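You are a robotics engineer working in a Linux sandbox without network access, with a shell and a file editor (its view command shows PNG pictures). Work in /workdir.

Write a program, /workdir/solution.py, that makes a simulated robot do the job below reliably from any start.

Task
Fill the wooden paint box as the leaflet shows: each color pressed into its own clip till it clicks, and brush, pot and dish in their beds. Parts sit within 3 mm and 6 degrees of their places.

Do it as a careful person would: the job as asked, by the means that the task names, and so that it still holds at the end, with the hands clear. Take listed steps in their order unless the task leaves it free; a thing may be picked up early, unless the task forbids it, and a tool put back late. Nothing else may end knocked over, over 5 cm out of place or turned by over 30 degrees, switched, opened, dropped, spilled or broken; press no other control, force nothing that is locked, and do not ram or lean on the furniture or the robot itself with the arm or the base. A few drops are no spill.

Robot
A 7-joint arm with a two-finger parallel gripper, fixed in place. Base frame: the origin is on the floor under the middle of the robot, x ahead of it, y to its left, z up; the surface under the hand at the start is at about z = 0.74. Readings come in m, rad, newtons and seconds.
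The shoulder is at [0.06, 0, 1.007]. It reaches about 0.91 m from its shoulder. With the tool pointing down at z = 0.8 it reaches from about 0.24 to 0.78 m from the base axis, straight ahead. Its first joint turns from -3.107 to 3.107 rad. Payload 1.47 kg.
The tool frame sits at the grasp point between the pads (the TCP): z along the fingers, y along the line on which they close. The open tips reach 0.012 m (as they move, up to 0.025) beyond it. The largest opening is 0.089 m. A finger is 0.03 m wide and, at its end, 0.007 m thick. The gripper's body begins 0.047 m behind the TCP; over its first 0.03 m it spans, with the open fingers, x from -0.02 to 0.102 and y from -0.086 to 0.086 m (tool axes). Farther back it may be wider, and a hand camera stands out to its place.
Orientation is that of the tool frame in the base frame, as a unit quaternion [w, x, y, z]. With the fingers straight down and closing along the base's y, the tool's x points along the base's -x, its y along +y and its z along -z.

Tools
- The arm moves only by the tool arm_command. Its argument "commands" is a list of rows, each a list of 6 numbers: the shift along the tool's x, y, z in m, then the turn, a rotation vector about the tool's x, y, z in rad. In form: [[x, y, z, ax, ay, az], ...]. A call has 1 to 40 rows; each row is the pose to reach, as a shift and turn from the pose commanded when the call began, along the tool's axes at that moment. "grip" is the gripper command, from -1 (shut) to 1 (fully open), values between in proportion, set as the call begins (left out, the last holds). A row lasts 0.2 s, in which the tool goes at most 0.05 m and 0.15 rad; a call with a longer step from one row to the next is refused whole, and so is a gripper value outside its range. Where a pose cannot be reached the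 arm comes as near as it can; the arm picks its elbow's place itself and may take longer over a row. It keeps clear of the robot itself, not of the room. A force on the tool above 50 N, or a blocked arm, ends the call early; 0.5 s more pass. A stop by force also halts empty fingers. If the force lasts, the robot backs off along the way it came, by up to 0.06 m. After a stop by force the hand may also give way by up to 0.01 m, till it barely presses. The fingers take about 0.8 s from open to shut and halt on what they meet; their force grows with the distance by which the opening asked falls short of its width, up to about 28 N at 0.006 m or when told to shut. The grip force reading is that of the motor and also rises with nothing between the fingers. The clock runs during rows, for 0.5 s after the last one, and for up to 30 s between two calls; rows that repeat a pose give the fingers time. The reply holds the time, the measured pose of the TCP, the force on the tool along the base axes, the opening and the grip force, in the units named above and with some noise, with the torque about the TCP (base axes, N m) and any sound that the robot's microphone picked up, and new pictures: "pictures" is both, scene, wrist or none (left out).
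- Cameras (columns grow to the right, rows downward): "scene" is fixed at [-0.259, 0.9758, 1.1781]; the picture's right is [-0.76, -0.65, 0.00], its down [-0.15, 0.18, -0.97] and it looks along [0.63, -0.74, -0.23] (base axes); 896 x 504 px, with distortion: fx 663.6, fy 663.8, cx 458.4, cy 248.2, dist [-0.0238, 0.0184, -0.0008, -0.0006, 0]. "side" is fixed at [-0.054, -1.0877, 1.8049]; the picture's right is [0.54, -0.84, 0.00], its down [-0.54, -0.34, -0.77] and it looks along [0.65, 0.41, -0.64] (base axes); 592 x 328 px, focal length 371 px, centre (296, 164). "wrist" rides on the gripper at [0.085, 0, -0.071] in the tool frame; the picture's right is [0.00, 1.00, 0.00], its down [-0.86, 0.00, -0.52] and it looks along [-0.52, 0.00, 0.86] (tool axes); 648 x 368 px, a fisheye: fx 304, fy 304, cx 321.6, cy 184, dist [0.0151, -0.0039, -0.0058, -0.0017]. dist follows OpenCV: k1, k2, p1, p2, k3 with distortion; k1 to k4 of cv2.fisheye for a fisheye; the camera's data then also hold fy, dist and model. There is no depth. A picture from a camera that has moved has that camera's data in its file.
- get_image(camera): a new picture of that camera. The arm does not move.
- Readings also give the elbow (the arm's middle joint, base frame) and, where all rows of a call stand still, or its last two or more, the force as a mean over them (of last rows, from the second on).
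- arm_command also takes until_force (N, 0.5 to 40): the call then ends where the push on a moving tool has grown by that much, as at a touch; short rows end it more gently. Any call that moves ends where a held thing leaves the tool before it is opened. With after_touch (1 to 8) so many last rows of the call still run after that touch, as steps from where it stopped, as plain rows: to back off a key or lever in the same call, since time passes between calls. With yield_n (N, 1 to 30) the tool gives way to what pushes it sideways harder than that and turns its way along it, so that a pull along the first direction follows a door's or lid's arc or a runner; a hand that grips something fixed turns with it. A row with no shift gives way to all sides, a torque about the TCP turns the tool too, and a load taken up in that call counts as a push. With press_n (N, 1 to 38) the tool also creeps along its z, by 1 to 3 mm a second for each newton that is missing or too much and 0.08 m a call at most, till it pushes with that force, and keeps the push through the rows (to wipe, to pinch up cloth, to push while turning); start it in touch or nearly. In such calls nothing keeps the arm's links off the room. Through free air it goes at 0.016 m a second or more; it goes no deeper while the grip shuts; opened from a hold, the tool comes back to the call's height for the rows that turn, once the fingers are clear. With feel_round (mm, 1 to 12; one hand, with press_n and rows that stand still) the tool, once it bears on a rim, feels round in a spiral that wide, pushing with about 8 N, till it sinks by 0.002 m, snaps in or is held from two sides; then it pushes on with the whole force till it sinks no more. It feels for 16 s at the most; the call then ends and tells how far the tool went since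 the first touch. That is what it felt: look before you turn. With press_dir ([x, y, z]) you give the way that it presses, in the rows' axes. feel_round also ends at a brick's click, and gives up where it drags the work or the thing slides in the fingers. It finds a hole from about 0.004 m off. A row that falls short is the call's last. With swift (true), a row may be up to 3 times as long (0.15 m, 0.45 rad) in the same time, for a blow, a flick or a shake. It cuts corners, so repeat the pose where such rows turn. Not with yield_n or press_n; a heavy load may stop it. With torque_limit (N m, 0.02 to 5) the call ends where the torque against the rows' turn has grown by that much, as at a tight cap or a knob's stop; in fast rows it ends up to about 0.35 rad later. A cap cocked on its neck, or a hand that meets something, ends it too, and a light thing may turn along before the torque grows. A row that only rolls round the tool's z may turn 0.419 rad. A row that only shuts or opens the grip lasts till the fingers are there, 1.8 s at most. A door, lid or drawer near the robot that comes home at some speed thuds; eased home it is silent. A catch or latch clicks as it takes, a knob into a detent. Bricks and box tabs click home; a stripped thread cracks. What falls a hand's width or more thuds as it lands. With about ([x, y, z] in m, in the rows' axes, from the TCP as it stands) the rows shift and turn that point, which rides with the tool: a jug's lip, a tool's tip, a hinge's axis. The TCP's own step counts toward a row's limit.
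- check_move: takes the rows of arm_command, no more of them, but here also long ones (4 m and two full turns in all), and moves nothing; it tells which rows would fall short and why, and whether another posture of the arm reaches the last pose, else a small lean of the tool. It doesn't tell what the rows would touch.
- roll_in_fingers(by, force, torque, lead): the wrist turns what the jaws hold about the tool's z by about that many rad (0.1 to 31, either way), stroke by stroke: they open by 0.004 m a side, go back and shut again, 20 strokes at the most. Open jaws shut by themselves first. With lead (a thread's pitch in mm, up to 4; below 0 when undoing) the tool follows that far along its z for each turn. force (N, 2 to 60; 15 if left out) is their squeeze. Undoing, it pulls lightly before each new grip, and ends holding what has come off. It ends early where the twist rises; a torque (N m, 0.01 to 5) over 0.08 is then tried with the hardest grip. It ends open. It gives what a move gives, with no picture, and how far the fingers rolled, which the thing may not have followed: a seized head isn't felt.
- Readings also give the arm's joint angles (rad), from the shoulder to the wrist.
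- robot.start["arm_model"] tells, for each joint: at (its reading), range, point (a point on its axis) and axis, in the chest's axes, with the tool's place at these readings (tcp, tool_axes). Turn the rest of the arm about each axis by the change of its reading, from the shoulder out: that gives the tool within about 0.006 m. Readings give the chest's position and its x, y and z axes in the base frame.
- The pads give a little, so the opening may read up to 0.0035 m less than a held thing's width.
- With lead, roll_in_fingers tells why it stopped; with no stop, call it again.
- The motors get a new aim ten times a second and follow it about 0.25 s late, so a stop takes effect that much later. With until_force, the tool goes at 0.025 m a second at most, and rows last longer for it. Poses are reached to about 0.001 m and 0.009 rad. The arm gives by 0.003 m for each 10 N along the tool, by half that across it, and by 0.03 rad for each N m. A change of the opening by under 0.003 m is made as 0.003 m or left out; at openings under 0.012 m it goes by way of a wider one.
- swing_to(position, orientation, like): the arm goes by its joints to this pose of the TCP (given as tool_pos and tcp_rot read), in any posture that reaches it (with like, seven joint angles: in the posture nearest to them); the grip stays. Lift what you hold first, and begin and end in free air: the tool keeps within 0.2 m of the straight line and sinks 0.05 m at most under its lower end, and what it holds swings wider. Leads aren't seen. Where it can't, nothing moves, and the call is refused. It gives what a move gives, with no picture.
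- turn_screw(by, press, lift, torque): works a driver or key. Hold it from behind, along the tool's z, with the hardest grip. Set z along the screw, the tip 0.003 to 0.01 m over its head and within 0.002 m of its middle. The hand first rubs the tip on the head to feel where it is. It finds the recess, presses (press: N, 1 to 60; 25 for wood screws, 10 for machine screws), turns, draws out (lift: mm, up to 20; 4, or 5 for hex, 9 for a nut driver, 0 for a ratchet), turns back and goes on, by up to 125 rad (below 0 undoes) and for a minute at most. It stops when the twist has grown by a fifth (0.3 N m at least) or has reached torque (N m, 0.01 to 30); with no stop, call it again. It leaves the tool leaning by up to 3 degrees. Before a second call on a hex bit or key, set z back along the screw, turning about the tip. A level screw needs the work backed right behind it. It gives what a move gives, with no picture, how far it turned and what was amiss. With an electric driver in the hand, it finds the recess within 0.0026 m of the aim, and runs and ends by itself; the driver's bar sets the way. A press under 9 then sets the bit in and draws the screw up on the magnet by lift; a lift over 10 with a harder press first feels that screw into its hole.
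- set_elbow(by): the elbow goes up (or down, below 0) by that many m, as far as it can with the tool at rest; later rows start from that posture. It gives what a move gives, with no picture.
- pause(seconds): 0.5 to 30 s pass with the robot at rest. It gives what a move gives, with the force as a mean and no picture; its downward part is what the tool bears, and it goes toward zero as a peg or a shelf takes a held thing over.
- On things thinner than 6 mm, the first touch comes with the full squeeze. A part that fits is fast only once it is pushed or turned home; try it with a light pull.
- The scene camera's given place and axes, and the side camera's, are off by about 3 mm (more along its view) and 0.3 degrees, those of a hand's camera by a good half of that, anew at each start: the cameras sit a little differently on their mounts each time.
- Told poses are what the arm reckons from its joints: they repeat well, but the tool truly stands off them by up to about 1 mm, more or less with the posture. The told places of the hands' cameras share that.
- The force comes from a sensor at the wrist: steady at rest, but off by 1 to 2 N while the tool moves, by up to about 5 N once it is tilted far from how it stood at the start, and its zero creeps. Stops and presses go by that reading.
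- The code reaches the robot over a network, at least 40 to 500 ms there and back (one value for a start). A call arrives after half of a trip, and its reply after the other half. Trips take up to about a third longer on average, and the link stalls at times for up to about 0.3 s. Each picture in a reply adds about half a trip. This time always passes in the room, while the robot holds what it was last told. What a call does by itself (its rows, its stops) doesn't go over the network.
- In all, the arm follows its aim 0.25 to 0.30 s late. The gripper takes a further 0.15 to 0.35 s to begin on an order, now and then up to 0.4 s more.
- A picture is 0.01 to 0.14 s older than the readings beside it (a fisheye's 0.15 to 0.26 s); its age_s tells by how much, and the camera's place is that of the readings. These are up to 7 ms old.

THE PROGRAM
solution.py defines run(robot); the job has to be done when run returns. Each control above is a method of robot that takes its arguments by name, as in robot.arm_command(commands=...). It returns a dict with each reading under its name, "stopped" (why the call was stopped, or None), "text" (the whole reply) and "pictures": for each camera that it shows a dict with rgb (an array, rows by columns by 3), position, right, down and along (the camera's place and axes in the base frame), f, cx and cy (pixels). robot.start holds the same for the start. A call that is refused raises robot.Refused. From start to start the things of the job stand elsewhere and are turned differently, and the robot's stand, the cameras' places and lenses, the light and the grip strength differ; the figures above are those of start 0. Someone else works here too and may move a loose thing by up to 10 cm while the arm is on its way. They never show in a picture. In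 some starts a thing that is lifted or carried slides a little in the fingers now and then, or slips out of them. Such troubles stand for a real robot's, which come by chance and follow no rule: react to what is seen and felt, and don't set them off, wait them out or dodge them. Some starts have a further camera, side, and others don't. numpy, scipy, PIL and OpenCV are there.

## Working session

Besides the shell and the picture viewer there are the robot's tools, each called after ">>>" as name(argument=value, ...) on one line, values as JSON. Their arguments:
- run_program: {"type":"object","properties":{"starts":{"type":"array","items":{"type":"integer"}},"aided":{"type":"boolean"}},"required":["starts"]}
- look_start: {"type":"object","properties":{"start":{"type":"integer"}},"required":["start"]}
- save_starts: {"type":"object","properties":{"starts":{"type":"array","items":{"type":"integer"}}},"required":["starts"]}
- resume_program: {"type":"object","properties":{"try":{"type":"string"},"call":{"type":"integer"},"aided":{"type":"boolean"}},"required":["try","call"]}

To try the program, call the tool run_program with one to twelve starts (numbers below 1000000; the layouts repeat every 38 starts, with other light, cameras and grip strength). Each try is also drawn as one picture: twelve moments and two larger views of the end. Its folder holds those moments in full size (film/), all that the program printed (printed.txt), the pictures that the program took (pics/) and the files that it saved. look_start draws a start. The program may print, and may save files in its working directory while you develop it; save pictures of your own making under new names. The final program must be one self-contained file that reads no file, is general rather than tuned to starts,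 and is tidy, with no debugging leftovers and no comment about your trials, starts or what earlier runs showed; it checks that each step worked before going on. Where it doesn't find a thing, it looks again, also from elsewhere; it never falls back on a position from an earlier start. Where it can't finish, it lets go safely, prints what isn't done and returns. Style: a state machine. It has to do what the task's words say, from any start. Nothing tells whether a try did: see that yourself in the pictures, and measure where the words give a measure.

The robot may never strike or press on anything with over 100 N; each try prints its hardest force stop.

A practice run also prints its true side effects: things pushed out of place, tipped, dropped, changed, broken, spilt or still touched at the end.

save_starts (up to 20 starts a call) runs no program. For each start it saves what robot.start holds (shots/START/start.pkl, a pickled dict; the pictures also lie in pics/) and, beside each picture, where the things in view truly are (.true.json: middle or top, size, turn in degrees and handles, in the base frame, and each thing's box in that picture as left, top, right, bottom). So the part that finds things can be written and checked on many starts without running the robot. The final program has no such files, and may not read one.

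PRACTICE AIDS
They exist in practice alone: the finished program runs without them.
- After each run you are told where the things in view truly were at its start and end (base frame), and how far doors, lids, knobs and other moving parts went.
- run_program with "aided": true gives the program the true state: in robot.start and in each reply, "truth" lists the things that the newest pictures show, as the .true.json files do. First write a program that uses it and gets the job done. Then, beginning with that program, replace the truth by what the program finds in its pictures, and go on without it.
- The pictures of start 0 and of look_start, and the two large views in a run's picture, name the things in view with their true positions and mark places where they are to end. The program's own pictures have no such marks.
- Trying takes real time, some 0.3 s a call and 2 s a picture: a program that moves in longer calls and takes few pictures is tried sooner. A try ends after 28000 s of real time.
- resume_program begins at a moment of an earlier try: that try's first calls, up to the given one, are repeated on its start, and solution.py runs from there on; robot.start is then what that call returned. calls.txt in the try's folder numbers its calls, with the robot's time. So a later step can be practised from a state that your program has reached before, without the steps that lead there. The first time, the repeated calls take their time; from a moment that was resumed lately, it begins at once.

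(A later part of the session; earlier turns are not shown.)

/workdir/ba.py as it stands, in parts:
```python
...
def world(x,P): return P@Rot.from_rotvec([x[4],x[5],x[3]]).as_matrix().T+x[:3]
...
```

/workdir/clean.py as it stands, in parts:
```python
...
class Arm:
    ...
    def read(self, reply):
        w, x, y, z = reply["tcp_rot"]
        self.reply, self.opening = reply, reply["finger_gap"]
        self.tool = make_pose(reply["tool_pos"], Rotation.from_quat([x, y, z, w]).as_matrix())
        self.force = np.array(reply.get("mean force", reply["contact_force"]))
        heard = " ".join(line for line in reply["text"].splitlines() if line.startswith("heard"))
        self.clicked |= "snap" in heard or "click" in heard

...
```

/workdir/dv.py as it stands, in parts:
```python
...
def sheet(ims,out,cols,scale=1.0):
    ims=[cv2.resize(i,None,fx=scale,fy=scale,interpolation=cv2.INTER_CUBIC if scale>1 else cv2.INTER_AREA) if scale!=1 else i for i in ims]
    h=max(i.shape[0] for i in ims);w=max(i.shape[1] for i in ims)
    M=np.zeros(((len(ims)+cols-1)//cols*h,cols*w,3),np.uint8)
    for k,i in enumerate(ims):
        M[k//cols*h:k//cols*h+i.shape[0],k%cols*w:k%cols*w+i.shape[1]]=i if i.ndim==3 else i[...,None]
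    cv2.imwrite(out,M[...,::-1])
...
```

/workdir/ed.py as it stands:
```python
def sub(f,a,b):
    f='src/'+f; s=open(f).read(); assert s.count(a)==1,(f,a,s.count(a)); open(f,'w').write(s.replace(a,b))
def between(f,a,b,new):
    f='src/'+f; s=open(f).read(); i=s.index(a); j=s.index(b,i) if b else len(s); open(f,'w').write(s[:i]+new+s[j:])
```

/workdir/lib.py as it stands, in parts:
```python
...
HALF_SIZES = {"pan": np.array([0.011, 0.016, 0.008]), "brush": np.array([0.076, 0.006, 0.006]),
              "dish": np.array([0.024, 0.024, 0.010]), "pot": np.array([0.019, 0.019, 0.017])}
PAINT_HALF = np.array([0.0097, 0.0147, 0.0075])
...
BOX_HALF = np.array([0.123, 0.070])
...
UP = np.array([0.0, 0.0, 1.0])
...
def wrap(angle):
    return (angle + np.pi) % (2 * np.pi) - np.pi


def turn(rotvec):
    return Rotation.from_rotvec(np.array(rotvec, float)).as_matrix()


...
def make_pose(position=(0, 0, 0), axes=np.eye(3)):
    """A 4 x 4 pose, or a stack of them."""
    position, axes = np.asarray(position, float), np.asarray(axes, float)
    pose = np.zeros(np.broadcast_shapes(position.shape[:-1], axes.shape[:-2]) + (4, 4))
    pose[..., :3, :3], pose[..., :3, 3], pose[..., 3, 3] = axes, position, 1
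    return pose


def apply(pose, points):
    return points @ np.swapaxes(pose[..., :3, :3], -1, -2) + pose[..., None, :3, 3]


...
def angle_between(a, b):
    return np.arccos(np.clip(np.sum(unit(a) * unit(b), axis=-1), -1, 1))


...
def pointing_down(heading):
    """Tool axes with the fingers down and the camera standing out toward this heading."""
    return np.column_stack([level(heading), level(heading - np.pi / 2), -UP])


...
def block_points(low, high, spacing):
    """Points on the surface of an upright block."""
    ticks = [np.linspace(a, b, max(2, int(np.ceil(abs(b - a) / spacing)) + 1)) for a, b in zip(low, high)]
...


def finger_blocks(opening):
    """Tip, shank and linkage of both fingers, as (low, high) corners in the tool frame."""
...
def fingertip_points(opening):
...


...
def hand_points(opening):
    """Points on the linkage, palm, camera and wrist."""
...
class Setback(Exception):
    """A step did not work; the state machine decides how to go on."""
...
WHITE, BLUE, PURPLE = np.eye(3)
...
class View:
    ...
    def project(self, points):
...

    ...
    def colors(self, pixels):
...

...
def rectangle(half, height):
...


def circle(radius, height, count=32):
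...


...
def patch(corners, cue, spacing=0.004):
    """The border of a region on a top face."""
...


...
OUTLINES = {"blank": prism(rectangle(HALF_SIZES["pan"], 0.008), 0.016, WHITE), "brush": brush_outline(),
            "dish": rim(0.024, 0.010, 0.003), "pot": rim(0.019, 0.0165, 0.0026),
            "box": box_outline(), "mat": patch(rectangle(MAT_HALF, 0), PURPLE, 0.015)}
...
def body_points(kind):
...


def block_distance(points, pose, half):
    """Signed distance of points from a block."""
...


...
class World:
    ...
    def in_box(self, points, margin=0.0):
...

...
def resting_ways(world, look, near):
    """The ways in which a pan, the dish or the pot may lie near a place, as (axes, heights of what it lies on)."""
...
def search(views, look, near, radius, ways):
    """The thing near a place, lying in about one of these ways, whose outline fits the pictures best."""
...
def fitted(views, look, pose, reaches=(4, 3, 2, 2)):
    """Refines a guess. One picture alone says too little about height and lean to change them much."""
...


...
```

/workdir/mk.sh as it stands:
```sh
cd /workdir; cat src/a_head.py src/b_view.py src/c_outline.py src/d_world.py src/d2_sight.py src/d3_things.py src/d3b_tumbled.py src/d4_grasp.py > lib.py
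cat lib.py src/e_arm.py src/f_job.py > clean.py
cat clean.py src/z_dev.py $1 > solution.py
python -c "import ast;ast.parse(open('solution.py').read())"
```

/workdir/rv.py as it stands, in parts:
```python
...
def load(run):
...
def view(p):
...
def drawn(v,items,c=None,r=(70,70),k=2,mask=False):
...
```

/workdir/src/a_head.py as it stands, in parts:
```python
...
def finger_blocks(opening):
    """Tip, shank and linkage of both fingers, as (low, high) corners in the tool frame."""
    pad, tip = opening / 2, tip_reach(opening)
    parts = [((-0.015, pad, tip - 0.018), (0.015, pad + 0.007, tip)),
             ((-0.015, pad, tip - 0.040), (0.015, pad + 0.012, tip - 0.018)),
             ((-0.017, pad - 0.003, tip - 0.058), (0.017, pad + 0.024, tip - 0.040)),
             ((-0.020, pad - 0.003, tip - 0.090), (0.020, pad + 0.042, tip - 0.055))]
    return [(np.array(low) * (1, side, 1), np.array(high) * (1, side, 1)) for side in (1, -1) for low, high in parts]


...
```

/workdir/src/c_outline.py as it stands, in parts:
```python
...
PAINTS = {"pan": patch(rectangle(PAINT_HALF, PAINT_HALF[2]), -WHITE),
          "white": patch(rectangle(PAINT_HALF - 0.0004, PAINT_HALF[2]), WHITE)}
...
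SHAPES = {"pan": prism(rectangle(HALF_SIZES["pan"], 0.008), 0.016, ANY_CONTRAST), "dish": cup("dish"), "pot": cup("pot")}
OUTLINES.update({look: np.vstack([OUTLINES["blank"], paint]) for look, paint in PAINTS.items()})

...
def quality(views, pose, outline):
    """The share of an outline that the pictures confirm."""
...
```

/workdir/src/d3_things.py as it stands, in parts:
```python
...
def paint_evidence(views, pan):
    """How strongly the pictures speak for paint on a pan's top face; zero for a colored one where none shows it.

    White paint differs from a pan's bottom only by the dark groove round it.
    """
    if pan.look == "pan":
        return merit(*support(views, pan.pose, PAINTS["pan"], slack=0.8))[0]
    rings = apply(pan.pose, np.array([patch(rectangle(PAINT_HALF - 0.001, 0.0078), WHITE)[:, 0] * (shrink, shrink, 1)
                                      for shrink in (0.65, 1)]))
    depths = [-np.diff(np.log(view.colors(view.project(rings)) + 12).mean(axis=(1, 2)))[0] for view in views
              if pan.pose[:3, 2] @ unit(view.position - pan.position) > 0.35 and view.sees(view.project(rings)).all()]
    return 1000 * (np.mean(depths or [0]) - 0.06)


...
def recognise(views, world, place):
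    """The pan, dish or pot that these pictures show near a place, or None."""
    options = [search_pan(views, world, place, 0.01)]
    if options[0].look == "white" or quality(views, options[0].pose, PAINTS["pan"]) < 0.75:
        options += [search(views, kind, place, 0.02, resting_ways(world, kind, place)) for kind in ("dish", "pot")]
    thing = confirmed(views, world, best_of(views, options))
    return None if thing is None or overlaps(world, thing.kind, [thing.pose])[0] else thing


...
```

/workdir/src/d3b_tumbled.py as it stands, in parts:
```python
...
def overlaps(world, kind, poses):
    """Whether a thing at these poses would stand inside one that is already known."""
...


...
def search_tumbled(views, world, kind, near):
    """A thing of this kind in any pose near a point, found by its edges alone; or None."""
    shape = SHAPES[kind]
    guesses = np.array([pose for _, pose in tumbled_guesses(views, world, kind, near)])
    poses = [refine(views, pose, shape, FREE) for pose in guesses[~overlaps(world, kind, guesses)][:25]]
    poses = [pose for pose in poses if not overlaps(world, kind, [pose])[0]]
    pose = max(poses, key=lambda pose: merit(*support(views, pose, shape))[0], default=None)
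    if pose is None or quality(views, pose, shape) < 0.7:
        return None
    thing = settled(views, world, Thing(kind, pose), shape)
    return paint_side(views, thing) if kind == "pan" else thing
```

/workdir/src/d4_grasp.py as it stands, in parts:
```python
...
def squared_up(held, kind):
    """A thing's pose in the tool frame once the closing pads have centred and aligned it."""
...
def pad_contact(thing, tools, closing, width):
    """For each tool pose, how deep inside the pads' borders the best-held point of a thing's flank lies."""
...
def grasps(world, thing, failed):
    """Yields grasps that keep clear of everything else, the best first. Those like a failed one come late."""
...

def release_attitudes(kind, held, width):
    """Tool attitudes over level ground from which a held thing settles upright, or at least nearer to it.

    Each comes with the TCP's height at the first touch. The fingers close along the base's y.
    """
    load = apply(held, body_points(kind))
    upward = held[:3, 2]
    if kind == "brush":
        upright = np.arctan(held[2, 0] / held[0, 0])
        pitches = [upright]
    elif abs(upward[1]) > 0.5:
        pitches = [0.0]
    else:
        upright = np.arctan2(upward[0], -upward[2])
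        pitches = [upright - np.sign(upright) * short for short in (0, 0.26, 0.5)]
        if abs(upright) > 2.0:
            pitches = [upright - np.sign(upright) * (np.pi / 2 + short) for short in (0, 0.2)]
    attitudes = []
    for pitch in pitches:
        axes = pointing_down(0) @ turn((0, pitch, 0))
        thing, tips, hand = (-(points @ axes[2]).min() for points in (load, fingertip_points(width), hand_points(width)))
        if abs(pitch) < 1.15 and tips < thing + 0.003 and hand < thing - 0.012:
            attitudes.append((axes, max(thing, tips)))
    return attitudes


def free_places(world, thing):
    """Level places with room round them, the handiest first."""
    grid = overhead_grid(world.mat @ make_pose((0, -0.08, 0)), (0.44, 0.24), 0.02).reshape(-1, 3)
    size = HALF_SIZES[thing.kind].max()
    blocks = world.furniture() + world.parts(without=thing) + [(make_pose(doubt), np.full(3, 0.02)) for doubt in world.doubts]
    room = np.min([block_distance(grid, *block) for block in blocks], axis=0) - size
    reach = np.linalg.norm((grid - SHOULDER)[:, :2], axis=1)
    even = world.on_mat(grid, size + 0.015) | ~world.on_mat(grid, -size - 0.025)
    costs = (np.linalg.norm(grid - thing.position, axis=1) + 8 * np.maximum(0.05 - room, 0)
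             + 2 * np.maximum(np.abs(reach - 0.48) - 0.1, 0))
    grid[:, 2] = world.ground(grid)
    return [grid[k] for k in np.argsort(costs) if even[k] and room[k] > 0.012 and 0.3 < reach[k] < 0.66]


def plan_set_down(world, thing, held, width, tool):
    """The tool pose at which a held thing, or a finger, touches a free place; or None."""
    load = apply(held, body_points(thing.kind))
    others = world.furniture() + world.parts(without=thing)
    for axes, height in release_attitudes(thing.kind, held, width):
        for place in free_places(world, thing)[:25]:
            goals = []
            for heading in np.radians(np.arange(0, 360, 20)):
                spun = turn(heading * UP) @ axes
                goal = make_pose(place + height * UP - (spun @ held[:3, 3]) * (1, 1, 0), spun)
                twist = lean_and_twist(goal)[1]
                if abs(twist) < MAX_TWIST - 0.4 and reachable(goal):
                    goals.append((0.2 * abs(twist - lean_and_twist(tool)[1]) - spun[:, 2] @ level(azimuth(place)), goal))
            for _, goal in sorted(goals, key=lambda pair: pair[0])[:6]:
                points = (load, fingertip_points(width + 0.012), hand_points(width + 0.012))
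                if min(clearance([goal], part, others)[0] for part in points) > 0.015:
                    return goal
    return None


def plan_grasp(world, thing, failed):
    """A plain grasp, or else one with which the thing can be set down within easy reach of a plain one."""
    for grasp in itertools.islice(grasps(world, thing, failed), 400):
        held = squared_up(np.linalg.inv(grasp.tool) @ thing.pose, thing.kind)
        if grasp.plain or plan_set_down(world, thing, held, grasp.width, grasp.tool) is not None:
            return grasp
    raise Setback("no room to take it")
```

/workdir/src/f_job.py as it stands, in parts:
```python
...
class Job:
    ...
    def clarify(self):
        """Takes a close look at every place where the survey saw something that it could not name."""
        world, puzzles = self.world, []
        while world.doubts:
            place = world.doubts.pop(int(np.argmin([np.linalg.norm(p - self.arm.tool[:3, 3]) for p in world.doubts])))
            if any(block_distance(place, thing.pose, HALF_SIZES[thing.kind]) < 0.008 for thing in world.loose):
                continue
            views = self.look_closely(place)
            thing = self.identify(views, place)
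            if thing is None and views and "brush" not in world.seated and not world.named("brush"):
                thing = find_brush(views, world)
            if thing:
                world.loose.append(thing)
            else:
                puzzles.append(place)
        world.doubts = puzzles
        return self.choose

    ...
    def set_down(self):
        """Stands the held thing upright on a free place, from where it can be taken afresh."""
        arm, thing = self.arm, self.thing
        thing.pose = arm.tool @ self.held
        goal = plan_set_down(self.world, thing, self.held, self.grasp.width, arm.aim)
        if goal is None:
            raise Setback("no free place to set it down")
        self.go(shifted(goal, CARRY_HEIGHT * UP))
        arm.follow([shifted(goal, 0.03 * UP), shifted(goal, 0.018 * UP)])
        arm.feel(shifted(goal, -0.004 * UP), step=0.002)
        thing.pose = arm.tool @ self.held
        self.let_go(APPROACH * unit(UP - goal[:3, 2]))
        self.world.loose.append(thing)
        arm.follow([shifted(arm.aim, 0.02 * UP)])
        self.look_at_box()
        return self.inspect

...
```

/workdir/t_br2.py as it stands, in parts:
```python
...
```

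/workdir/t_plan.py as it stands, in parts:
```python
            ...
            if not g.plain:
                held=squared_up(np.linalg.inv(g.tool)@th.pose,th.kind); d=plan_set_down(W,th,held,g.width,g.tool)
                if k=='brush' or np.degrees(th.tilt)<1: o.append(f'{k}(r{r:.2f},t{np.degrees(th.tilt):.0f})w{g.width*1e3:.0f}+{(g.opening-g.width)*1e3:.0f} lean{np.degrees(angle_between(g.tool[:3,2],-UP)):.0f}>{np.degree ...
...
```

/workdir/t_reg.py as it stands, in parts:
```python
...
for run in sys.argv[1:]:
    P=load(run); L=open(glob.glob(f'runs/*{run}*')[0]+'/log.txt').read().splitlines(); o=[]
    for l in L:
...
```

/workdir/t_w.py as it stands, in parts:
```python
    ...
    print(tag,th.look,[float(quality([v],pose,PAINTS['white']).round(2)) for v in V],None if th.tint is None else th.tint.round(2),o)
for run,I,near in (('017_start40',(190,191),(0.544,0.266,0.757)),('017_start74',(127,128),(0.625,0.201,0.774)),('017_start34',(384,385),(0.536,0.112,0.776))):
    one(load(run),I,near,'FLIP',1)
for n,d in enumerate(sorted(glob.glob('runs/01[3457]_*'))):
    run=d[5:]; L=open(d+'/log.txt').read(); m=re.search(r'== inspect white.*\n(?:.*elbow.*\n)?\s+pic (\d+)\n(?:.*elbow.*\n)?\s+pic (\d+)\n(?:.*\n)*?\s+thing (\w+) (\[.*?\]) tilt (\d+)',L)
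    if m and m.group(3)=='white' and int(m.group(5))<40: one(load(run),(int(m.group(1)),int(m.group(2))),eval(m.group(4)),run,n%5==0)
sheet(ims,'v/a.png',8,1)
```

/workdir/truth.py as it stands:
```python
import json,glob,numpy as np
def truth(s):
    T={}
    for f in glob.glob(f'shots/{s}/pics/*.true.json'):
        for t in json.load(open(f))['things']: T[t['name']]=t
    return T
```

```bash
cd /workdir && export OMP_NUM_THREADS=1 OPENBLAS_NUM_THREADS=1; cat > t_w2.py <<'E'
from rv import *
import re
def prof(V,pose):
    return np.mean([[np.log(v.colors(v.project(apply(pose,patch(rectangle(PAINT_HALF+d,0.0078),WHITE)[:,0])))+12).mean() for d in (-0.004,-0.002,-0.0015,-0.001,-0.0005,0,0.0005)] for v in V],axis=0)
def one(P,I,near,tag):
    V=[view(P[i]) for i in I]; p=P[I[0]]; W=World(p['box'],p['mat'],seated=p['seated'])
    th=search(V,'blank',np.array(near),0.01,resting_ways(W,'blank',np.array(near)))
    pose=th.pose if th.pose[2,2]>0 else th.pose@make_pose(axes=turn((0,np.pi,0)))
    w=fitted(V,'white',pose,(2,2)).pose
    a,b=prof(V,pose),prof(V,w)
    print(tag,((a[0]-a[1:])*100).round().astype(int),((b[0]-b[1:])*100).round().astype(int),((w-pose)[:3,3]*1e3).round(1))
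for run,I,near in (('017_start40',(190,191),(0.544,0.266,0.757)),('017_start74',(127,128),(0.625,0.201,0.774)),('017_start34',(384,385),(0.536,0.112,0.776))):
    one(load(run),I,near,'FLIP')
for n,d in enumerate(sorted(glob.glob('runs/01[57]_*'))):
    run=d[5:]; L=open(d+'/log.txt').read(); m=re.search(r'== inspect white.*\n(?:.*elbow.*\n)?\s+pic (\d+)\n(?:.*elbow.*\n)?\s+pic (\d+)\n(?:.*\n)*?\s+thing (\w+) (\[.*?\]) tilt (\d+)',L)
    if m and m.group(3)=='white' and int(m.group(5))<40: one(load(run),(int(m.group(1)),int(m.group(2))),eval(m.group(4)),run)
E
python t_w2.py
```

```text
FLIP [ 0  0 -1  0  1  7] [ 0  0 -1 -1  1  7] [-0.3 -0.1 -0. ]
FLIP [ 0  0 -1  0  1  6] [ 0  0 -1  0  1  6] [ 0.  0. -0.]
FLIP [ 0 -1 -1 -1  0  4] [ 0 -1 -1 -1  0  4] [-0.   0.  -0.1]
015_start40 [ 1  3  7 14 20 22] [ 1  2  6 13 19 21] [-0.  -0.  -0.2]
015_start55 [ 1  3  8 14 19 21] [ 1  2  7 13 18 21] [ 0.1 -0.1 -0.1]
015_start60 [ 0  1  5 14 20 19] [ 0  1  5 13 20 19] [ 0.   0.  -0.1]
015_start63 [ 1  3  7 14 19 23] [ 1  3  7 14 19 23] [ 0.  -0.1  0. ]
015_start67 [ 1  2  7 14 19 21] [ 1  2  6 13 19 21] [-0.   0.1 -0.2]
015_start69 [ 0  2  7 15 21 22] [ 0  2  6 14 20 22] [ 0.   0.  -0.1]
015_start71 [ 1  3  7 16 22 23] [ 1  2  7 15 22 23] [ 0.  -0.1 -0.1]
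015_start73 [ 0  2  6 12 16 18] [ 0  2  5 11 16 18] [-0.  -0.1 -0.1]
015_start74 [ 1  2  6 12 17 21] [ 1  2  6 12 18 21] [0.1 0.1 0. ]
017_start34 [ 0  2  6 14 19 19] [ 0  1  6 13 19 19] [-0.  -0.  -0.1]
017_start40 [ 1  2  7 13 18 20] [ 1  2  6 13 18 20] [ 0.  -0.  -0.2]
017_start6 [ 1  2  7 14 20 22] [ 1  2  6 14 20 22] [-0.  -0.  -0.1]
017_start74 [ 1  3  8 14 19 22] [ 1  3  7 13 18 22] [ 0.   0.  -0.2]
```

```bash
cd /workdir && export OMP_NUM_THREADS=1 OPENBLAS_NUM_THREADS=1; python - <<'E'
from ed import *
f='d3_things.py'
sub(f,'''    rings = apply(pan.pose, np.array([patch(rectangle(PAINT_HALF - 0.001, 0.0078), WHITE)[:, 0] * (shrink, shrink, 1)
                                      for shrink in (0.65, 1)]))
''','''    rings = apply(pan.pose, PAINTS["white"][:, 0] * np.array([[[0.6, 0.6, 1.04]], [[1, 1, 1.04]]]))
''')
sub(f,'np.mean(depths or [0]) - 0.06','np.mean(depths or [0]) - 0.07')
sub(f,'''    return None if thing is None or overlaps(world, thing.kind, [thing.pose])[0] else thing
''','''    if thing is None or overlaps(world, thing.kind, [thing.pose])[0]:
        return None
    amid_edges = world.in_box(thing.position, -0.02)
    return None if amid_edges and quality(views, thing.pose, SHAPES[thing.kind]) < WHOLE_SHAPE else thing
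''')
sub('c_outline.py','OUTLINES.update({look','WHOLE_SHAPE = 0.78\nOUTLINES.update({look')
sub('d3b_tumbled.py','quality(views, pose, shape) < 0.7:','quality(views, pose, shape) < WHOLE_SHAPE:')
f='d4_grasp.py'
between(f,'def release_attitudes','def free_places','''def release_attitudes(kind, held, width, righting):
    """Tool attitudes over level ground from which a held thing settles upright, or at least nearer to it.

    Without righting, it settles on whichever face is lowest. Each attitude comes with the TCP's height at
    the first touch. The fingers close along the base's y.
    """
    load = apply(held, body_points(kind))
    upward = held[:3, 0 if abs(held[1, 2]) > 0.5 else 2]
    upright = np.arctan2(upward[0], -upward[2])
    if kind == "brush":
        pitches = [np.arctan(held[2, 0] / held[0, 0])]
    elif not righting or abs(held[1, 2]) > 0.5:
        pitches = [wrap(4 * upright) / 4]
    elif abs(upright) > 2.0:
        pitches = [upright - np.sign(upright) * (np.pi / 2 + short) for short in (0, 0.26, 0.5)]
    else:
        pitches = [upright - np.sign(upright) * short for short in (0, 0.26, 0.5)]
    attitudes = []
    for pitch in pitches:
        axes = pointing_down(0) @ turn((0, pitch, 0))
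        thing, tips, hand = (-(points @ axes[2]).min() for points in (load, fingertip_points(width), hand_points(width)))
        if abs(pitch) < 1.15 and tips < thing + 0.003 and hand < thing - 0.012:
            attitudes.append((axes, max(thing, tips)))
    return attitudes


''')
sub(f,'def plan_set_down(world, thing, held, width, tool):','def plan_set_down(world, thing, held, width, tool, righting):')
sub(f,'release_attitudes(thing.kind, held, width):','release_attitudes(thing.kind, held, width, righting):')
between(f,'def plan_grasp',None,'''def plan_grasp(world, thing, failed):
    """A plain grasp, or else one with which the thing can be set down nearer upright, or at least in the open."""
    for righting in (True, False):
        for grasp in itertools.islice(grasps(world, thing, failed), 400):
            held = squared_up(np.linalg.inv(grasp.tool) @ thing.pose, thing.kind)
            if grasp.plain or plan_set_down(world, thing, held, grasp.width, grasp.tool, righting) is not None:
                return grasp
    raise Setback("no room to take it")
''')
f='f_job.py'
sub(f,'''        goal = plan_set_down(self.world, thing, self.held, self.grasp.width, arm.aim)
        if goal is None:
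''','''        goals = (plan_set_down(self.world, thing, self.held, self.grasp.width, arm.aim, righting) for righting in (True, False))
        goal = next((goal for goal in goals if goal is not None), None)
        if goal is None:
''')
sub(f,'''            if any(block_distance(place, thing.pose, HALF_SIZES[thing.kind]) < 0.008 for thing in world.loose):
''','''            shadow = 0.025 if world.in_box(place) else 0.008
            if any(block_distance(place, thing.pose, HALF_SIZES[thing.kind]) < shadow for thing in world.loose):
''')
E
sh mk.sh; sed -i 's/g.width,g.tool)$/g.width,g.tool,True)/' t_plan.py; (python t_reg.py 017_start40 017_start34 > v/o1.txt &  python t_reg.py  017_start6 > v/o2.txt; wait); cat v/o1.txt v/o2.txt
cat > t_flip.py <<'E'
from rv import *
import time
for run,I,near in (('017_start40',(190,191),(0.544,0.266,0.757)),('017_start74',(127,128),(0.625,0.201,0.774)),('017_start34',(384,385),(0.536,0.112,0.776))):
    P=load(run); V=[view(P[i]) for i in I]; p=P[I[0]]; W=World(p['box'],p['mat'],seated=p['seated'])
    th=recognise(V,W,np.array(near)); W.loose.append(th); t=time.time()
    g=plan_grasp(W,th,[]); held=squared_up(np.linalg.inv(g.tool)@th.pose,th.kind); d=plan_set_down(W,th,held,g.width,g.tool,True)
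    print(run,g.width,g.opening,np.degrees(angle_between(g.tool[:3,2],-UP)),pad_contact(th,g.tool[None],g.tool[:3,1],g.width),None if d is None else (np.degrees(angle_between(d[:3,2],-UP)),np.degrees(angle_between((d@held)[:3,2],UP))),time.time()-t)
E
python t_flip.py
```

```text
017_start40 23:white/white e1 t0/0 s0.85 | 29:white/white e1 t0/0 s0.85 | 71:Bpan/red p e2 t0/0 s0.92 | 122:Bpan/purpl e1 t90/90 s0.82 nt | 128:pan/purpl e1 t90/90 s0.87 | 190:pan/teal  e2 t180/180 s0.90 nt | 213:pan/teal  e2 t180/180 s0.90 nt
017_start34 19:pan/orang e1 t90/90 s0.88 nt | 23:white/white e1 t0/0 s0.87 | 29:pan/red p e2 t90/90 s0.91 nt | 33:white/white e1 t0/0 s0.86 | 43:pan/orang e1 t90/90 s0.86 nt | 49:pan/orang e1 t90/90 s0.87 | 58:pan/red p e1 t90/90 s0.89 nt | 77:pan/red p e2 t90/90 s0.90 nt | 100:pan/red p e2 t90/90 s0.89 nt | 108:pan/red p e2 t90/90 s0.89 nt | 114:pan/red p e2 t90/90 s0.89 nt | 137:pan/red p e2 t90/90 s0.91 | 143:pan/red p e2 t90/90 s0.90 | 214:Bpan/blue  e2 t7/6 s0.90 | 244:Bpan/teal  e1 t15/15 s0.83 | 294:Bpan/green e2 t0/0 s0.84 | 350:Bpan/grey  e1 t1/0 s0.91 | 384:Bpan/black e2 t173/174 s0.91 nt | 419:Bpan/black e2 t174/174 s0.92 nt
017_start6 19:pan/orang e1 t90/90 s0.87 nt | 23:white/white e1 t0/0 s0.86 | 31:white/white e2 t0/0 s0.86 | 41:pan/orang e2 t90/90 s0.88 nt | 62:pan/orang e2 t90/90 s0.87 nt | 68:pan/orang e2 t90/90 s0.86 nt | 74:pan/orang e1 t90/90 s0.90 | 108:Bpan/red p e1 t28/31 s0.82 | 268:Bpan/teal  e2 t0/0 s0.91 | 383:Bpan/grey  e1 t1/0 s0.87 | 399:Bpan/grey  e1 t0/0 s0.85 | 510:Bdish/mixin e2 t4/4 s0.95 nt | 520:Bdish/mixin e2 t4/4 s0.95 nt | 541:None | 545:Bdish/mixin e3 t8/5 s0.85 nt | 557:Bdish/mixin e2 t4/5 s0.95 nt | 583:None | 604:None | 610:None
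017_start40 0.032 0.043 0.00011459347208369784 [0.01] (np.float64(61.3521102312633), np.float64(118.64788975647856)) 0.041619300842285156
017_start74 0.022 0.033 10.006500063804404 [0.00535398] (np.float64(52.298152029407454), np.float64(118.64788975647856)) 0.2030961513519287
017_start34 0.032 0.043 6.4963041591651205 [0.00602681] (np.float64(61.15988175845914), np.float64(118.64788975647855)) 0.04045391082763672
```

```bash
cd /workdir && export OMP_NUM_THREADS=1 OPENBLAS_NUM_THREADS=1; python - <<'E'
from ed import *
sub('d4_grasp.py','(np.pi / 2 + short) for short in (0, 0.26, 0.5)]','(np.pi / 2 + short) for short in (0, 0.2)]')
E
sh mk.sh src/z_drop.py; python t_flip.py; ls -l --time-style=full-iso runs/017_*/log.txt runs/017_start40/solution.py | cut -c30-
```

```text
017_start40 0.032 0.043 20.00000000031485 [0.00643462] (np.float64(58.54084408519554), np.float64(101.45915590259322)) 0.5298750400543213
017_start74 0.022 0.033 20.003149759640582 [0.00523497] (np.float64(59.48688588331112), np.float64(101.45915590259322)) 0.39910268783569336
017_start34 0.032 0.043 20.987433967979605 [0.00645407] (np.float64(58.34861561239138), np.float64(101.45915590259322)) 0.6189446449279785
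9 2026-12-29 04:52:17.920050308 +0000 runs/017_start34/log.txt
5 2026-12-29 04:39:05.832718684 +0000 runs/017_start40/log.txt
3 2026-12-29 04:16:45.262910574 +0000 runs/017_start40/solution.py
0 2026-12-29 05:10:56.227679584 +0000 runs/017_start6/log.txt
2 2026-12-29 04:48:28.455092352 +0000 runs/017_start74/log.txt
```

```bash
cd /workdir && export OMP_NUM_THREADS=1 OPENBLAS_NUM_THREADS=1; grep -B12 -A3 'fingers met' runs/015_start55/log.txt | grep -v '  pic' | cut -c1-170 | head -40; grep -B3 -A3 'stopped' runs/015_start74/log.txt | grep -B3 -A3 -v 'changed by as much' | grep -B4 -A2 -i 'stopped in row [0-9]*: [^t]\|above\|over' | cut -c1-170 | head -20
```

```text
   sits red True [-0.1, -0.0, 0.0] 0.2 0.86
   box [0.5853, 0.1488, 0.7488] -88.8
== inspect pink t 433.3 call 166
   thing pan [0.4828, 0.0716, 0.7568] tilt 0 [0.4961, 0.2607, -0.0098] pink
== take pink t 446.0 call 169
      [0.4828, 0.0681, 0.8181]  F [-0.1, -0.2, 0.4] gap 0.0433  
      [0.4819, 0.0671, 0.8156]  F [-0.0, -0.3, 0.3] gap 0.0433  
      [0.483, 0.0671, 0.7851]  F [0.1, -0.7, 1.1] gap 0.0433 stopped in row 9: the force on the tool changed by as much a 
!! Setback('the fingers met something on the way down') time_s: 457.9 / tool_pos: [0.483, 0.0671, 0.7851] / tcp_rot: [-0.002, -0.671, 0.741, -0.001] / contact_force: [0.1
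   grasp True 0.032 0.043 0.0 gap 0.0433 None
== recover pink t 457.9 call 172
== go_home pink t 457.9 call 172
--
   thing pan [0.7834, -0.0596, 0.7568] tilt 0 [0.4844, 0.8093, -0.3615] purple
   thing pot [0.7179, 0.1726, 0.7658] tilt 0 None None
   thing dish [0.7851, -0.1585, 0.7588] tilt 0 None None
   doubts []
== inspect pink t 538.5 call 196
   thing pan [0.4829, 0.0715, 0.7568] tilt 0 [0.4964, 0.2607, -0.0191] pink
== take pink t 551.1 call 199
      [0.4838, 0.0759, 0.816]  F [0.0, -0.2, 0.6] gap 0.0433  
      [0.4836, 0.0754, 0.7851]  F [-0.1, -0.4, 1.0] gap 0.0433 stopped in row 9: the force on the tool changed by as much a 
!! Setback('the fingers met something on the way down') time_s: 556.9 / tool_pos: [0.4836, 0.0754, 0.7851] / tcp_rot: [0.001, 0.741, 0.671, -0.001] / contact_force: [-0.1
   grasp True 0.032 0.043 0.0 gap 0.0433 None
== recover pink t 556.9 call 201
== go_home pink t 556.9 call 201
      [0.6083, 0.1686, 0.8121] [-0.5, 0.0, 19.7] F [-0.6, -0.1, 0.0] gap 0.0319  
      [0.6083, 0.1679, 0.8066] [0.2, 0.0, 14.2] F [-0.3, -0.1, -0.2] gap 0.0319  
      [0.6083, 0.1685, 0.8008] [-0.3, -0.1, 8.4] F [-0.4, 0.0, 0.0] gap 0.0319  
      [0.6082, 0.168, 0.795] [0.1, -0.1, 2.6] F [-0.4, 0.1, -0.1] gap 0.0319 stopped in row 6: the force on the tool changed by as much a 
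      [0.6063, 0.1666, 0.7937] [1.2, -1.6, 1.3] F [-1.8, -0.8, 7.3] gap 0.0319 stopped in row 3: it sank and bears again, or is held from t 
      [0.6074, 0.1669, 0.7937] [-0.6, 1.6, 1.3] F [-1.1, -0.1, 0.2] gap 0.0428  
      [0.6073, 0.1669, 0.8189]  F [-0.4, 0.1, -0.2] gap 0.0428  
```

```bash
cd /workdir && export OMP_NUM_THREADS=1 OPENBLAS_NUM_THREADS=1; grep -A4 '== inspect pink' runs/015_start55/log.txt | grep pic | tr '\n' ' '; grep -A16 '== clarify' runs/015_start55/log.txt | grep -m1 -c thing; awk '/== clarify/{c++} c==1' runs/015_start55/log.txt | grep -E 'thing|doubts' | head -16 | cut -c1-60; grep -n 'stopped' runs/015_start74/log.txt | grep -v 'changed by as much\|it sank' | cut -c1-200; cat > t_55.py <<'E'
from rv import *
P=load('015_start55')
I=[i for i,p in enumerate(P) if p['state'] in('inspect pink','take pink')]
print(I)
sheet([drawn(view(P[i]),[],(0.4828,0.0716,0.757),(90,80),1.7) for i in I[:4]],'v/a.png',4,1)
E
python t_55.py
```

```text
      pic 53       pic 54       pic 74       pic 75       pic 107       pic 108       pic 111       pic 112 1
   thing brush [0.7917, 0.4045, 0.7496] tilt 2 None None
   thing pan [0.5777, -0.0851, 0.7568] tilt 0 [0.5396, -0.99
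   thing pan [0.6076, 0.5065, 0.7568] tilt 0 [0.1487, -1.380
   thing pan [0.6234, 0.391, 0.7568] tilt 0 [0.4121, -0.445,
   thing pan [0.4841, 0.0723, 0.7532] tilt 13 [0.4505, 0.228
   thing pan [0.4399, 0.2002, 0.7478] tilt 0 [-1.0536, 0.001
   thing pan [0.4069, 0.398, 0.7478] tilt 0 [1.2738, -0.1667
   thing pan [0.5641, -0.1787, 0.7568] tilt 0 [-0.0224, 0.05
   thing pan [0.3854, 0.1146, 0.7478] tilt 0 [-0.8448, -0.74
   thing pan [0.701, 0.2312, 0.7568] tilt 0 [-0.652, 0.6658,
   thing pan [0.7836, -0.059, 0.7568] tilt 0 [0.4839, 0.8107
   thing pan [0.4424, 0.2915, 0.7478] tilt 0 [0.0505, -0.029
   thing white [0.475, 0.1384, 0.7545] tilt 29 [-0.0356, 0.0
   thing pot [0.7177, 0.1726, 0.7658] tilt 0 None None
   thing dish [0.7847, -0.1586, 0.7588] tilt 0 None None
   doubts []
524:      [0.5163, -0.1469, 0.7779]  F [-1.3, 0.0, 1.0] gap 0.022 stopped in row 1: the force on the tool passed its limit at  
[53, 54, 55, 74, 75, 76, 107, 108, 109, 111, 112, 113]
```

View /workdir/v/a.png

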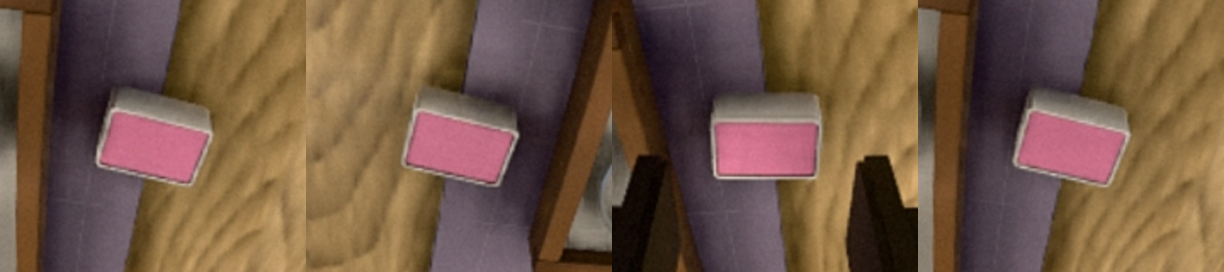

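```bash
cd /workdir && export OMP_NUM_THREADS=1 OPENBLAS_NUM_THREADS=1; cat > t_55.py <<'E'
from rv import *
P=load('015_start55')
for i,pos in ((55,(0.483, 0.0671, 0.7851)),(76,(0.4836, 0.0754, 0.7851))):
    p=P[i]; T=make_pose(pos,p['tool'][:3,:3]); L=np.linalg.inv(p['box'])@T
    for k in (0,1,4,5):
        lo,hi=finger_blocks(0.0433)[k]; q=apply(L,block_points(lo,hi,1)); print(i,k,(q.min(0)*1e3).round(1),(q.max(0)*1e3).round(1))
v=view(P[55]); p=P[55]
im=drawn(v,[(p['box'],OUTLINES['box'])],None,k=2)
for lo,hi in finger_blocks(0.0433):
    px=v.project(apply(v.tool,block_points(lo,hi,1)))*2+0.5
    cv2.polylines(im,[cv2.convexHull(px.round().astype(np.int32))],True,(255,255,0),1)
im=(255*(im/255.)**0.6).astype(np.uint8)
cv2.imwrite('v/a.png',im[200:736,250:1050,::-1])
E
python t_55.py; sed -n 515,530p runs/015_start74/log.txt | cut -c1-200
```

```text
55 0 [  61.2 -134.3   12.2] [  91.9 -123.7   30.3]
55 1 [  60.5 -139.2   30.2] [  91.9 -123.6   52.3]
55 4 [ 67.3 -84.3  12.1] [ 98.  -73.7  30.3]
55 5 [ 67.2 -84.3  30.1] [ 98.5 -68.7  52.3]
76 0 [ 58.8 -83.5  12.2] [ 89.5 -73.   30.3]
76 1 [ 58.7 -83.5  30.2] [ 90.  -68.   52.3]
76 4 [  52.8 -133.5   12.2] [  83.4 -122.9   30.3]
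76 5 [  52.1 -138.4   30.2] [  83.4 -122.9   52.3]
== inspect grey t 837.6 call 360
      pic 95
      pic 96
   thing pan [0.5207, -0.1493, 0.7537] tilt 22 [-0.0569, 0.0721, -0.2958] grey
== take grey t 850.6 call 363
      [0.5165, -0.144, 0.8142]  F [-0.7, -0.1, 0.0] gap 0.0332  
      [0.5139, -0.1414, 0.8125]  F [-0.6, -0.2, -0.1] gap 0.0332  
      pic 97
      [0.5164, -0.147, 0.7778]  F [-0.5, -0.2, -0.1] gap 0.0332  
      [0.5163, -0.1469, 0.7779]  F [-1.3, 0.0, 1.0] gap 0.022 stopped in row 1: the force on the tool passed its limit at  
      [0.5165, -0.1469, 0.833]  F [-0.6, -0.1, -0.5] gap 0.022  
   grasp False 0.022 0.033 10.0 gap 0.022 [-0.003, 0.0, 0.0246]
== set_down grey t 865.3 call 368
      [0.5676, -0.154, 0.8264]  F [-0.8, 0.0, -0.1] gap 0.022  
      [0.5672, -0.1545, 0.7984]  F [-0.4, -0.3, -0.1] gap 0.022  
      [0.5674, -0.1542, 0.7814]  F [-1.3, 0.4, 0.9] gap 0.022 stopped in row 12: the force on the tool changed by as much  
```

View /workdir/v/a.png

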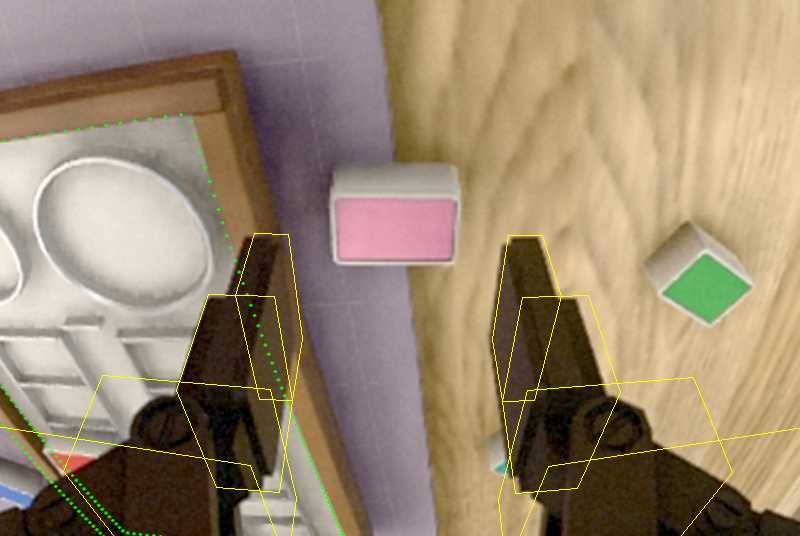

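```bash
cd /workdir && export OMP_NUM_THREADS=1 OPENBLAS_NUM_THREADS=1; python - <<'E'
from truth import *
T=truth(3)
for k in ('wooden paint box','water brush','mixing dish','water pot','white paint pan'): print(k,{a:b for a,b in T[k].items() if a not in('name',)})
print([k for k in T if 'pan' not in k])
E
cat > t_74.py <<'E'
from rv import *
P=load('015_start74')
ims=[drawn(view(P[i]),[],(0.5207,-0.1493,0.7537),(90,80),2) for i in (95,96,97)]
p=P[97]; v=view(p); W=World(p['box'],p['mat'])
V=[view(P[i]) for i in (95,96)]; th=recognise(V,W,np.array((0.5207,-0.1493,0.7537))); print((np.linalg.inv(p['mat'])@th.pose).round(3))
T=make_pose((0.5164,-0.147,0.7778),p['tool'][:3,:3]); L=np.linalg.inv(p['mat'])@T
for op in (0.033,0.022):
  for k in (0,4):
    q=apply(L,block_points(*finger_blocks(op)[k],1)); print(op,k,(q[np.argsort(q[:,2])[:4]]*1e3).round(1).tolist())
sheet(ims,'v/a.png',3,1)
E
python t_74.py
```

```text
wooden paint box {'centre': [0.535, 0.15, 0.759], 'size': [0.246, 0.14, 0.02], 'yaw': -90.0, 'tilt': 0, 'foot_top_z': [0.749, 0.769], 'box': [397, 271, 512, 358]}
water brush {'centre': [0.611, 0.526, 0.755], 'size': [0.152, 0.012, 0.012], 'yaw': 169.0, 'tilt': 0, 'foot_top_z': [0.749, 0.761], 'box': [271, 386, 325, 443]}
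mixing dish {'centre': [0.638, -0.146, 0.759], 'size': [0.048, 0.048, 0.02], 'yaw': -45.0, 'tilt': 0, 'foot_top_z': [0.749, 0.769], 'box': [474, 236, 492, 250]}
water pot {'centre': [0.695, 0.0, 0.766], 'size': [0.038, 0.038, 0.034], 'yaw': 144.0, 'tilt': 0, 'foot_top_z': [0.749, 0.783], 'box': [428, 248, 444, 267]}
white paint pan {'centre': [0.465, -0.213, 0.757], 'size': [0.022, 0.032, 0.016], 'yaw': -166.0, 'tilt': 0, 'foot_top_z': [0.749, 0.765], 'box': [547, 244, 556, 256]}
['water pot', 'mixing dish', 'water brush', 'wooden paint box']
[[-0.901  0.433 -0.007  0.25 ]
 [-0.398 -0.835 -0.38  -0.188]
 [-0.17  -0.34   0.925  0.005]
 [ 0.     0.     0.     1.   ]]
0.033 0 [[236.4, -213.3, 0.6], [224.2, -185.9, 0.7], [242.7, -210.5, 1.8], [230.5, -183.1, 1.8]]
0.033 4 [[272.4, -197.2, 7.4], [260.2, -169.8, 7.4], [278.7, -194.4, 8.6], [266.5, -167.0, 8.6]]
0.022 0 [[241.5, -211.0, 1.1], [229.2, -183.7, 1.1], [247.8, -208.2, 2.3], [235.5, -180.8, 2.3]]
0.022 4 [[267.5, -199.4, 6.0], [255.3, -172.0, 6.0], [273.8, -196.5, 7.2], [261.6, -169.2, 7.2]]
```

View /workdir/v/a.png

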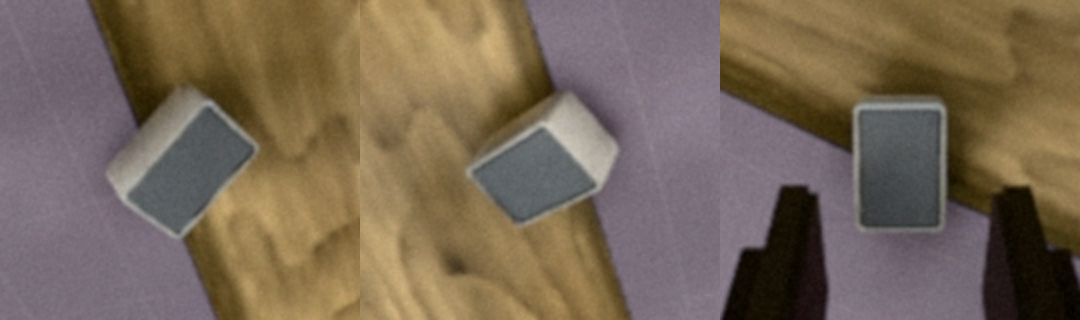

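```bash
cd /workdir && export OMP_NUM_THREADS=1 OPENBLAS_NUM_THREADS=1; cat > t_55.py <<'E'
from rv import *
P=load('015_start55'); ims=[]
for i,c in ((55,(0.1,-0.07,0.01)),(53,(0.1,-0.07,0.01)),(54,(0.08,-0.07,0.01))):
    v=view(P[i]); p=P[i]; v.rgb=(255*(v.rgb/255.)**0.7).astype(np.uint8)
    c=apply(p['box'],np.array([c]))[0]; k=4; r=np.array((52,70))
    im=drawn(v,[],c,tuple(r),k); o=v.project(c).round().astype(int)-r
    for z,col,half in ((0,(255,0,0),BOX_HALF),(0.012,(0,255,255),BOX_HALF),(0.02,(0,255,0),BOX_HALF),(0.02,(0,255,0),BOX_HALF-0.008)):
        for q in (v.project(apply(p['box'],patch(rectangle(half,z),WHITE,0.008)[:,0]))-o+0.5)*k-0.5: cv2.circle(im,tuple(q.round().astype(int).tolist()),2,col,-1)
    ims.append(im)
sheet(ims,'v/a.png',3,1)
E
python t_55.py
```

```text
(no output)
```

View /workdir/v/a.png

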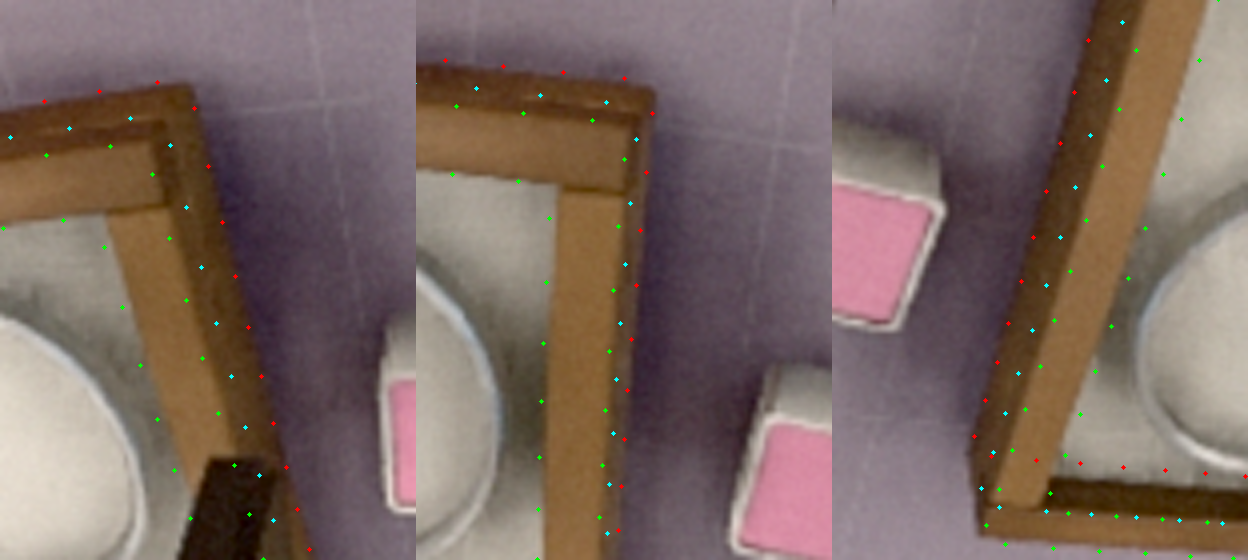

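```bash
cd /workdir && export OMP_NUM_THREADS=1 OPENBLAS_NUM_THREADS=1; python - <<'E'
from ed import *
sub('a_head.py','''((-0.015, pad, tip - 0.018), (0.015, pad + 0.007, tip)),
             ((-0.015, pad, tip - 0.040), (0.015, pad + 0.012, tip - 0.018)),''','''((-0.015, pad, tip - 0.008), (0.015, pad + 0.007, tip)),
             ((-0.015, pad, tip - 0.040), (0.015, pad + 0.0115, tip - 0.008)),''')
E
sh mk.sh src/z_drop.py; python t_plan.py $(seq 0 37) | grep -c . ; python t_plan.py $(seq 0 37) | grep -E 'FAIL|NOVIEW' | cut -c1-200; python t_br2.py | tail -8
```

```text
34
25 r 0.846 off 8 lean 30 roll -0 play 11 c 1.5 along -23 t 0.3
26 r 0.752 off 78 lean 8 roll -8 play 11 c 1.0 along -0 t 0.5
29 r 0.829 off 88 lean 30 roll -28 play 5 c -2.4 along -19 t 0.6
30 r 0.820 off 66 lean 43 roll -16 play 5 c 0.4 along 8 t 0.4
34 r 0.824 off 35 lean 40 roll 0 play 11 c 3.5 along 4 t 0.2
35 r 0.782 off 64 lean 30 roll -4 play 11 c 1.5 along -23 t 0.5
36 r 0.803 off 24 lean 20 roll 0 play 11 c 2.8 along 20 t 0.3
37 r 0.789 off 73 lean 16 roll -12 play 5 c 1.3 along 40 t 0.4
```

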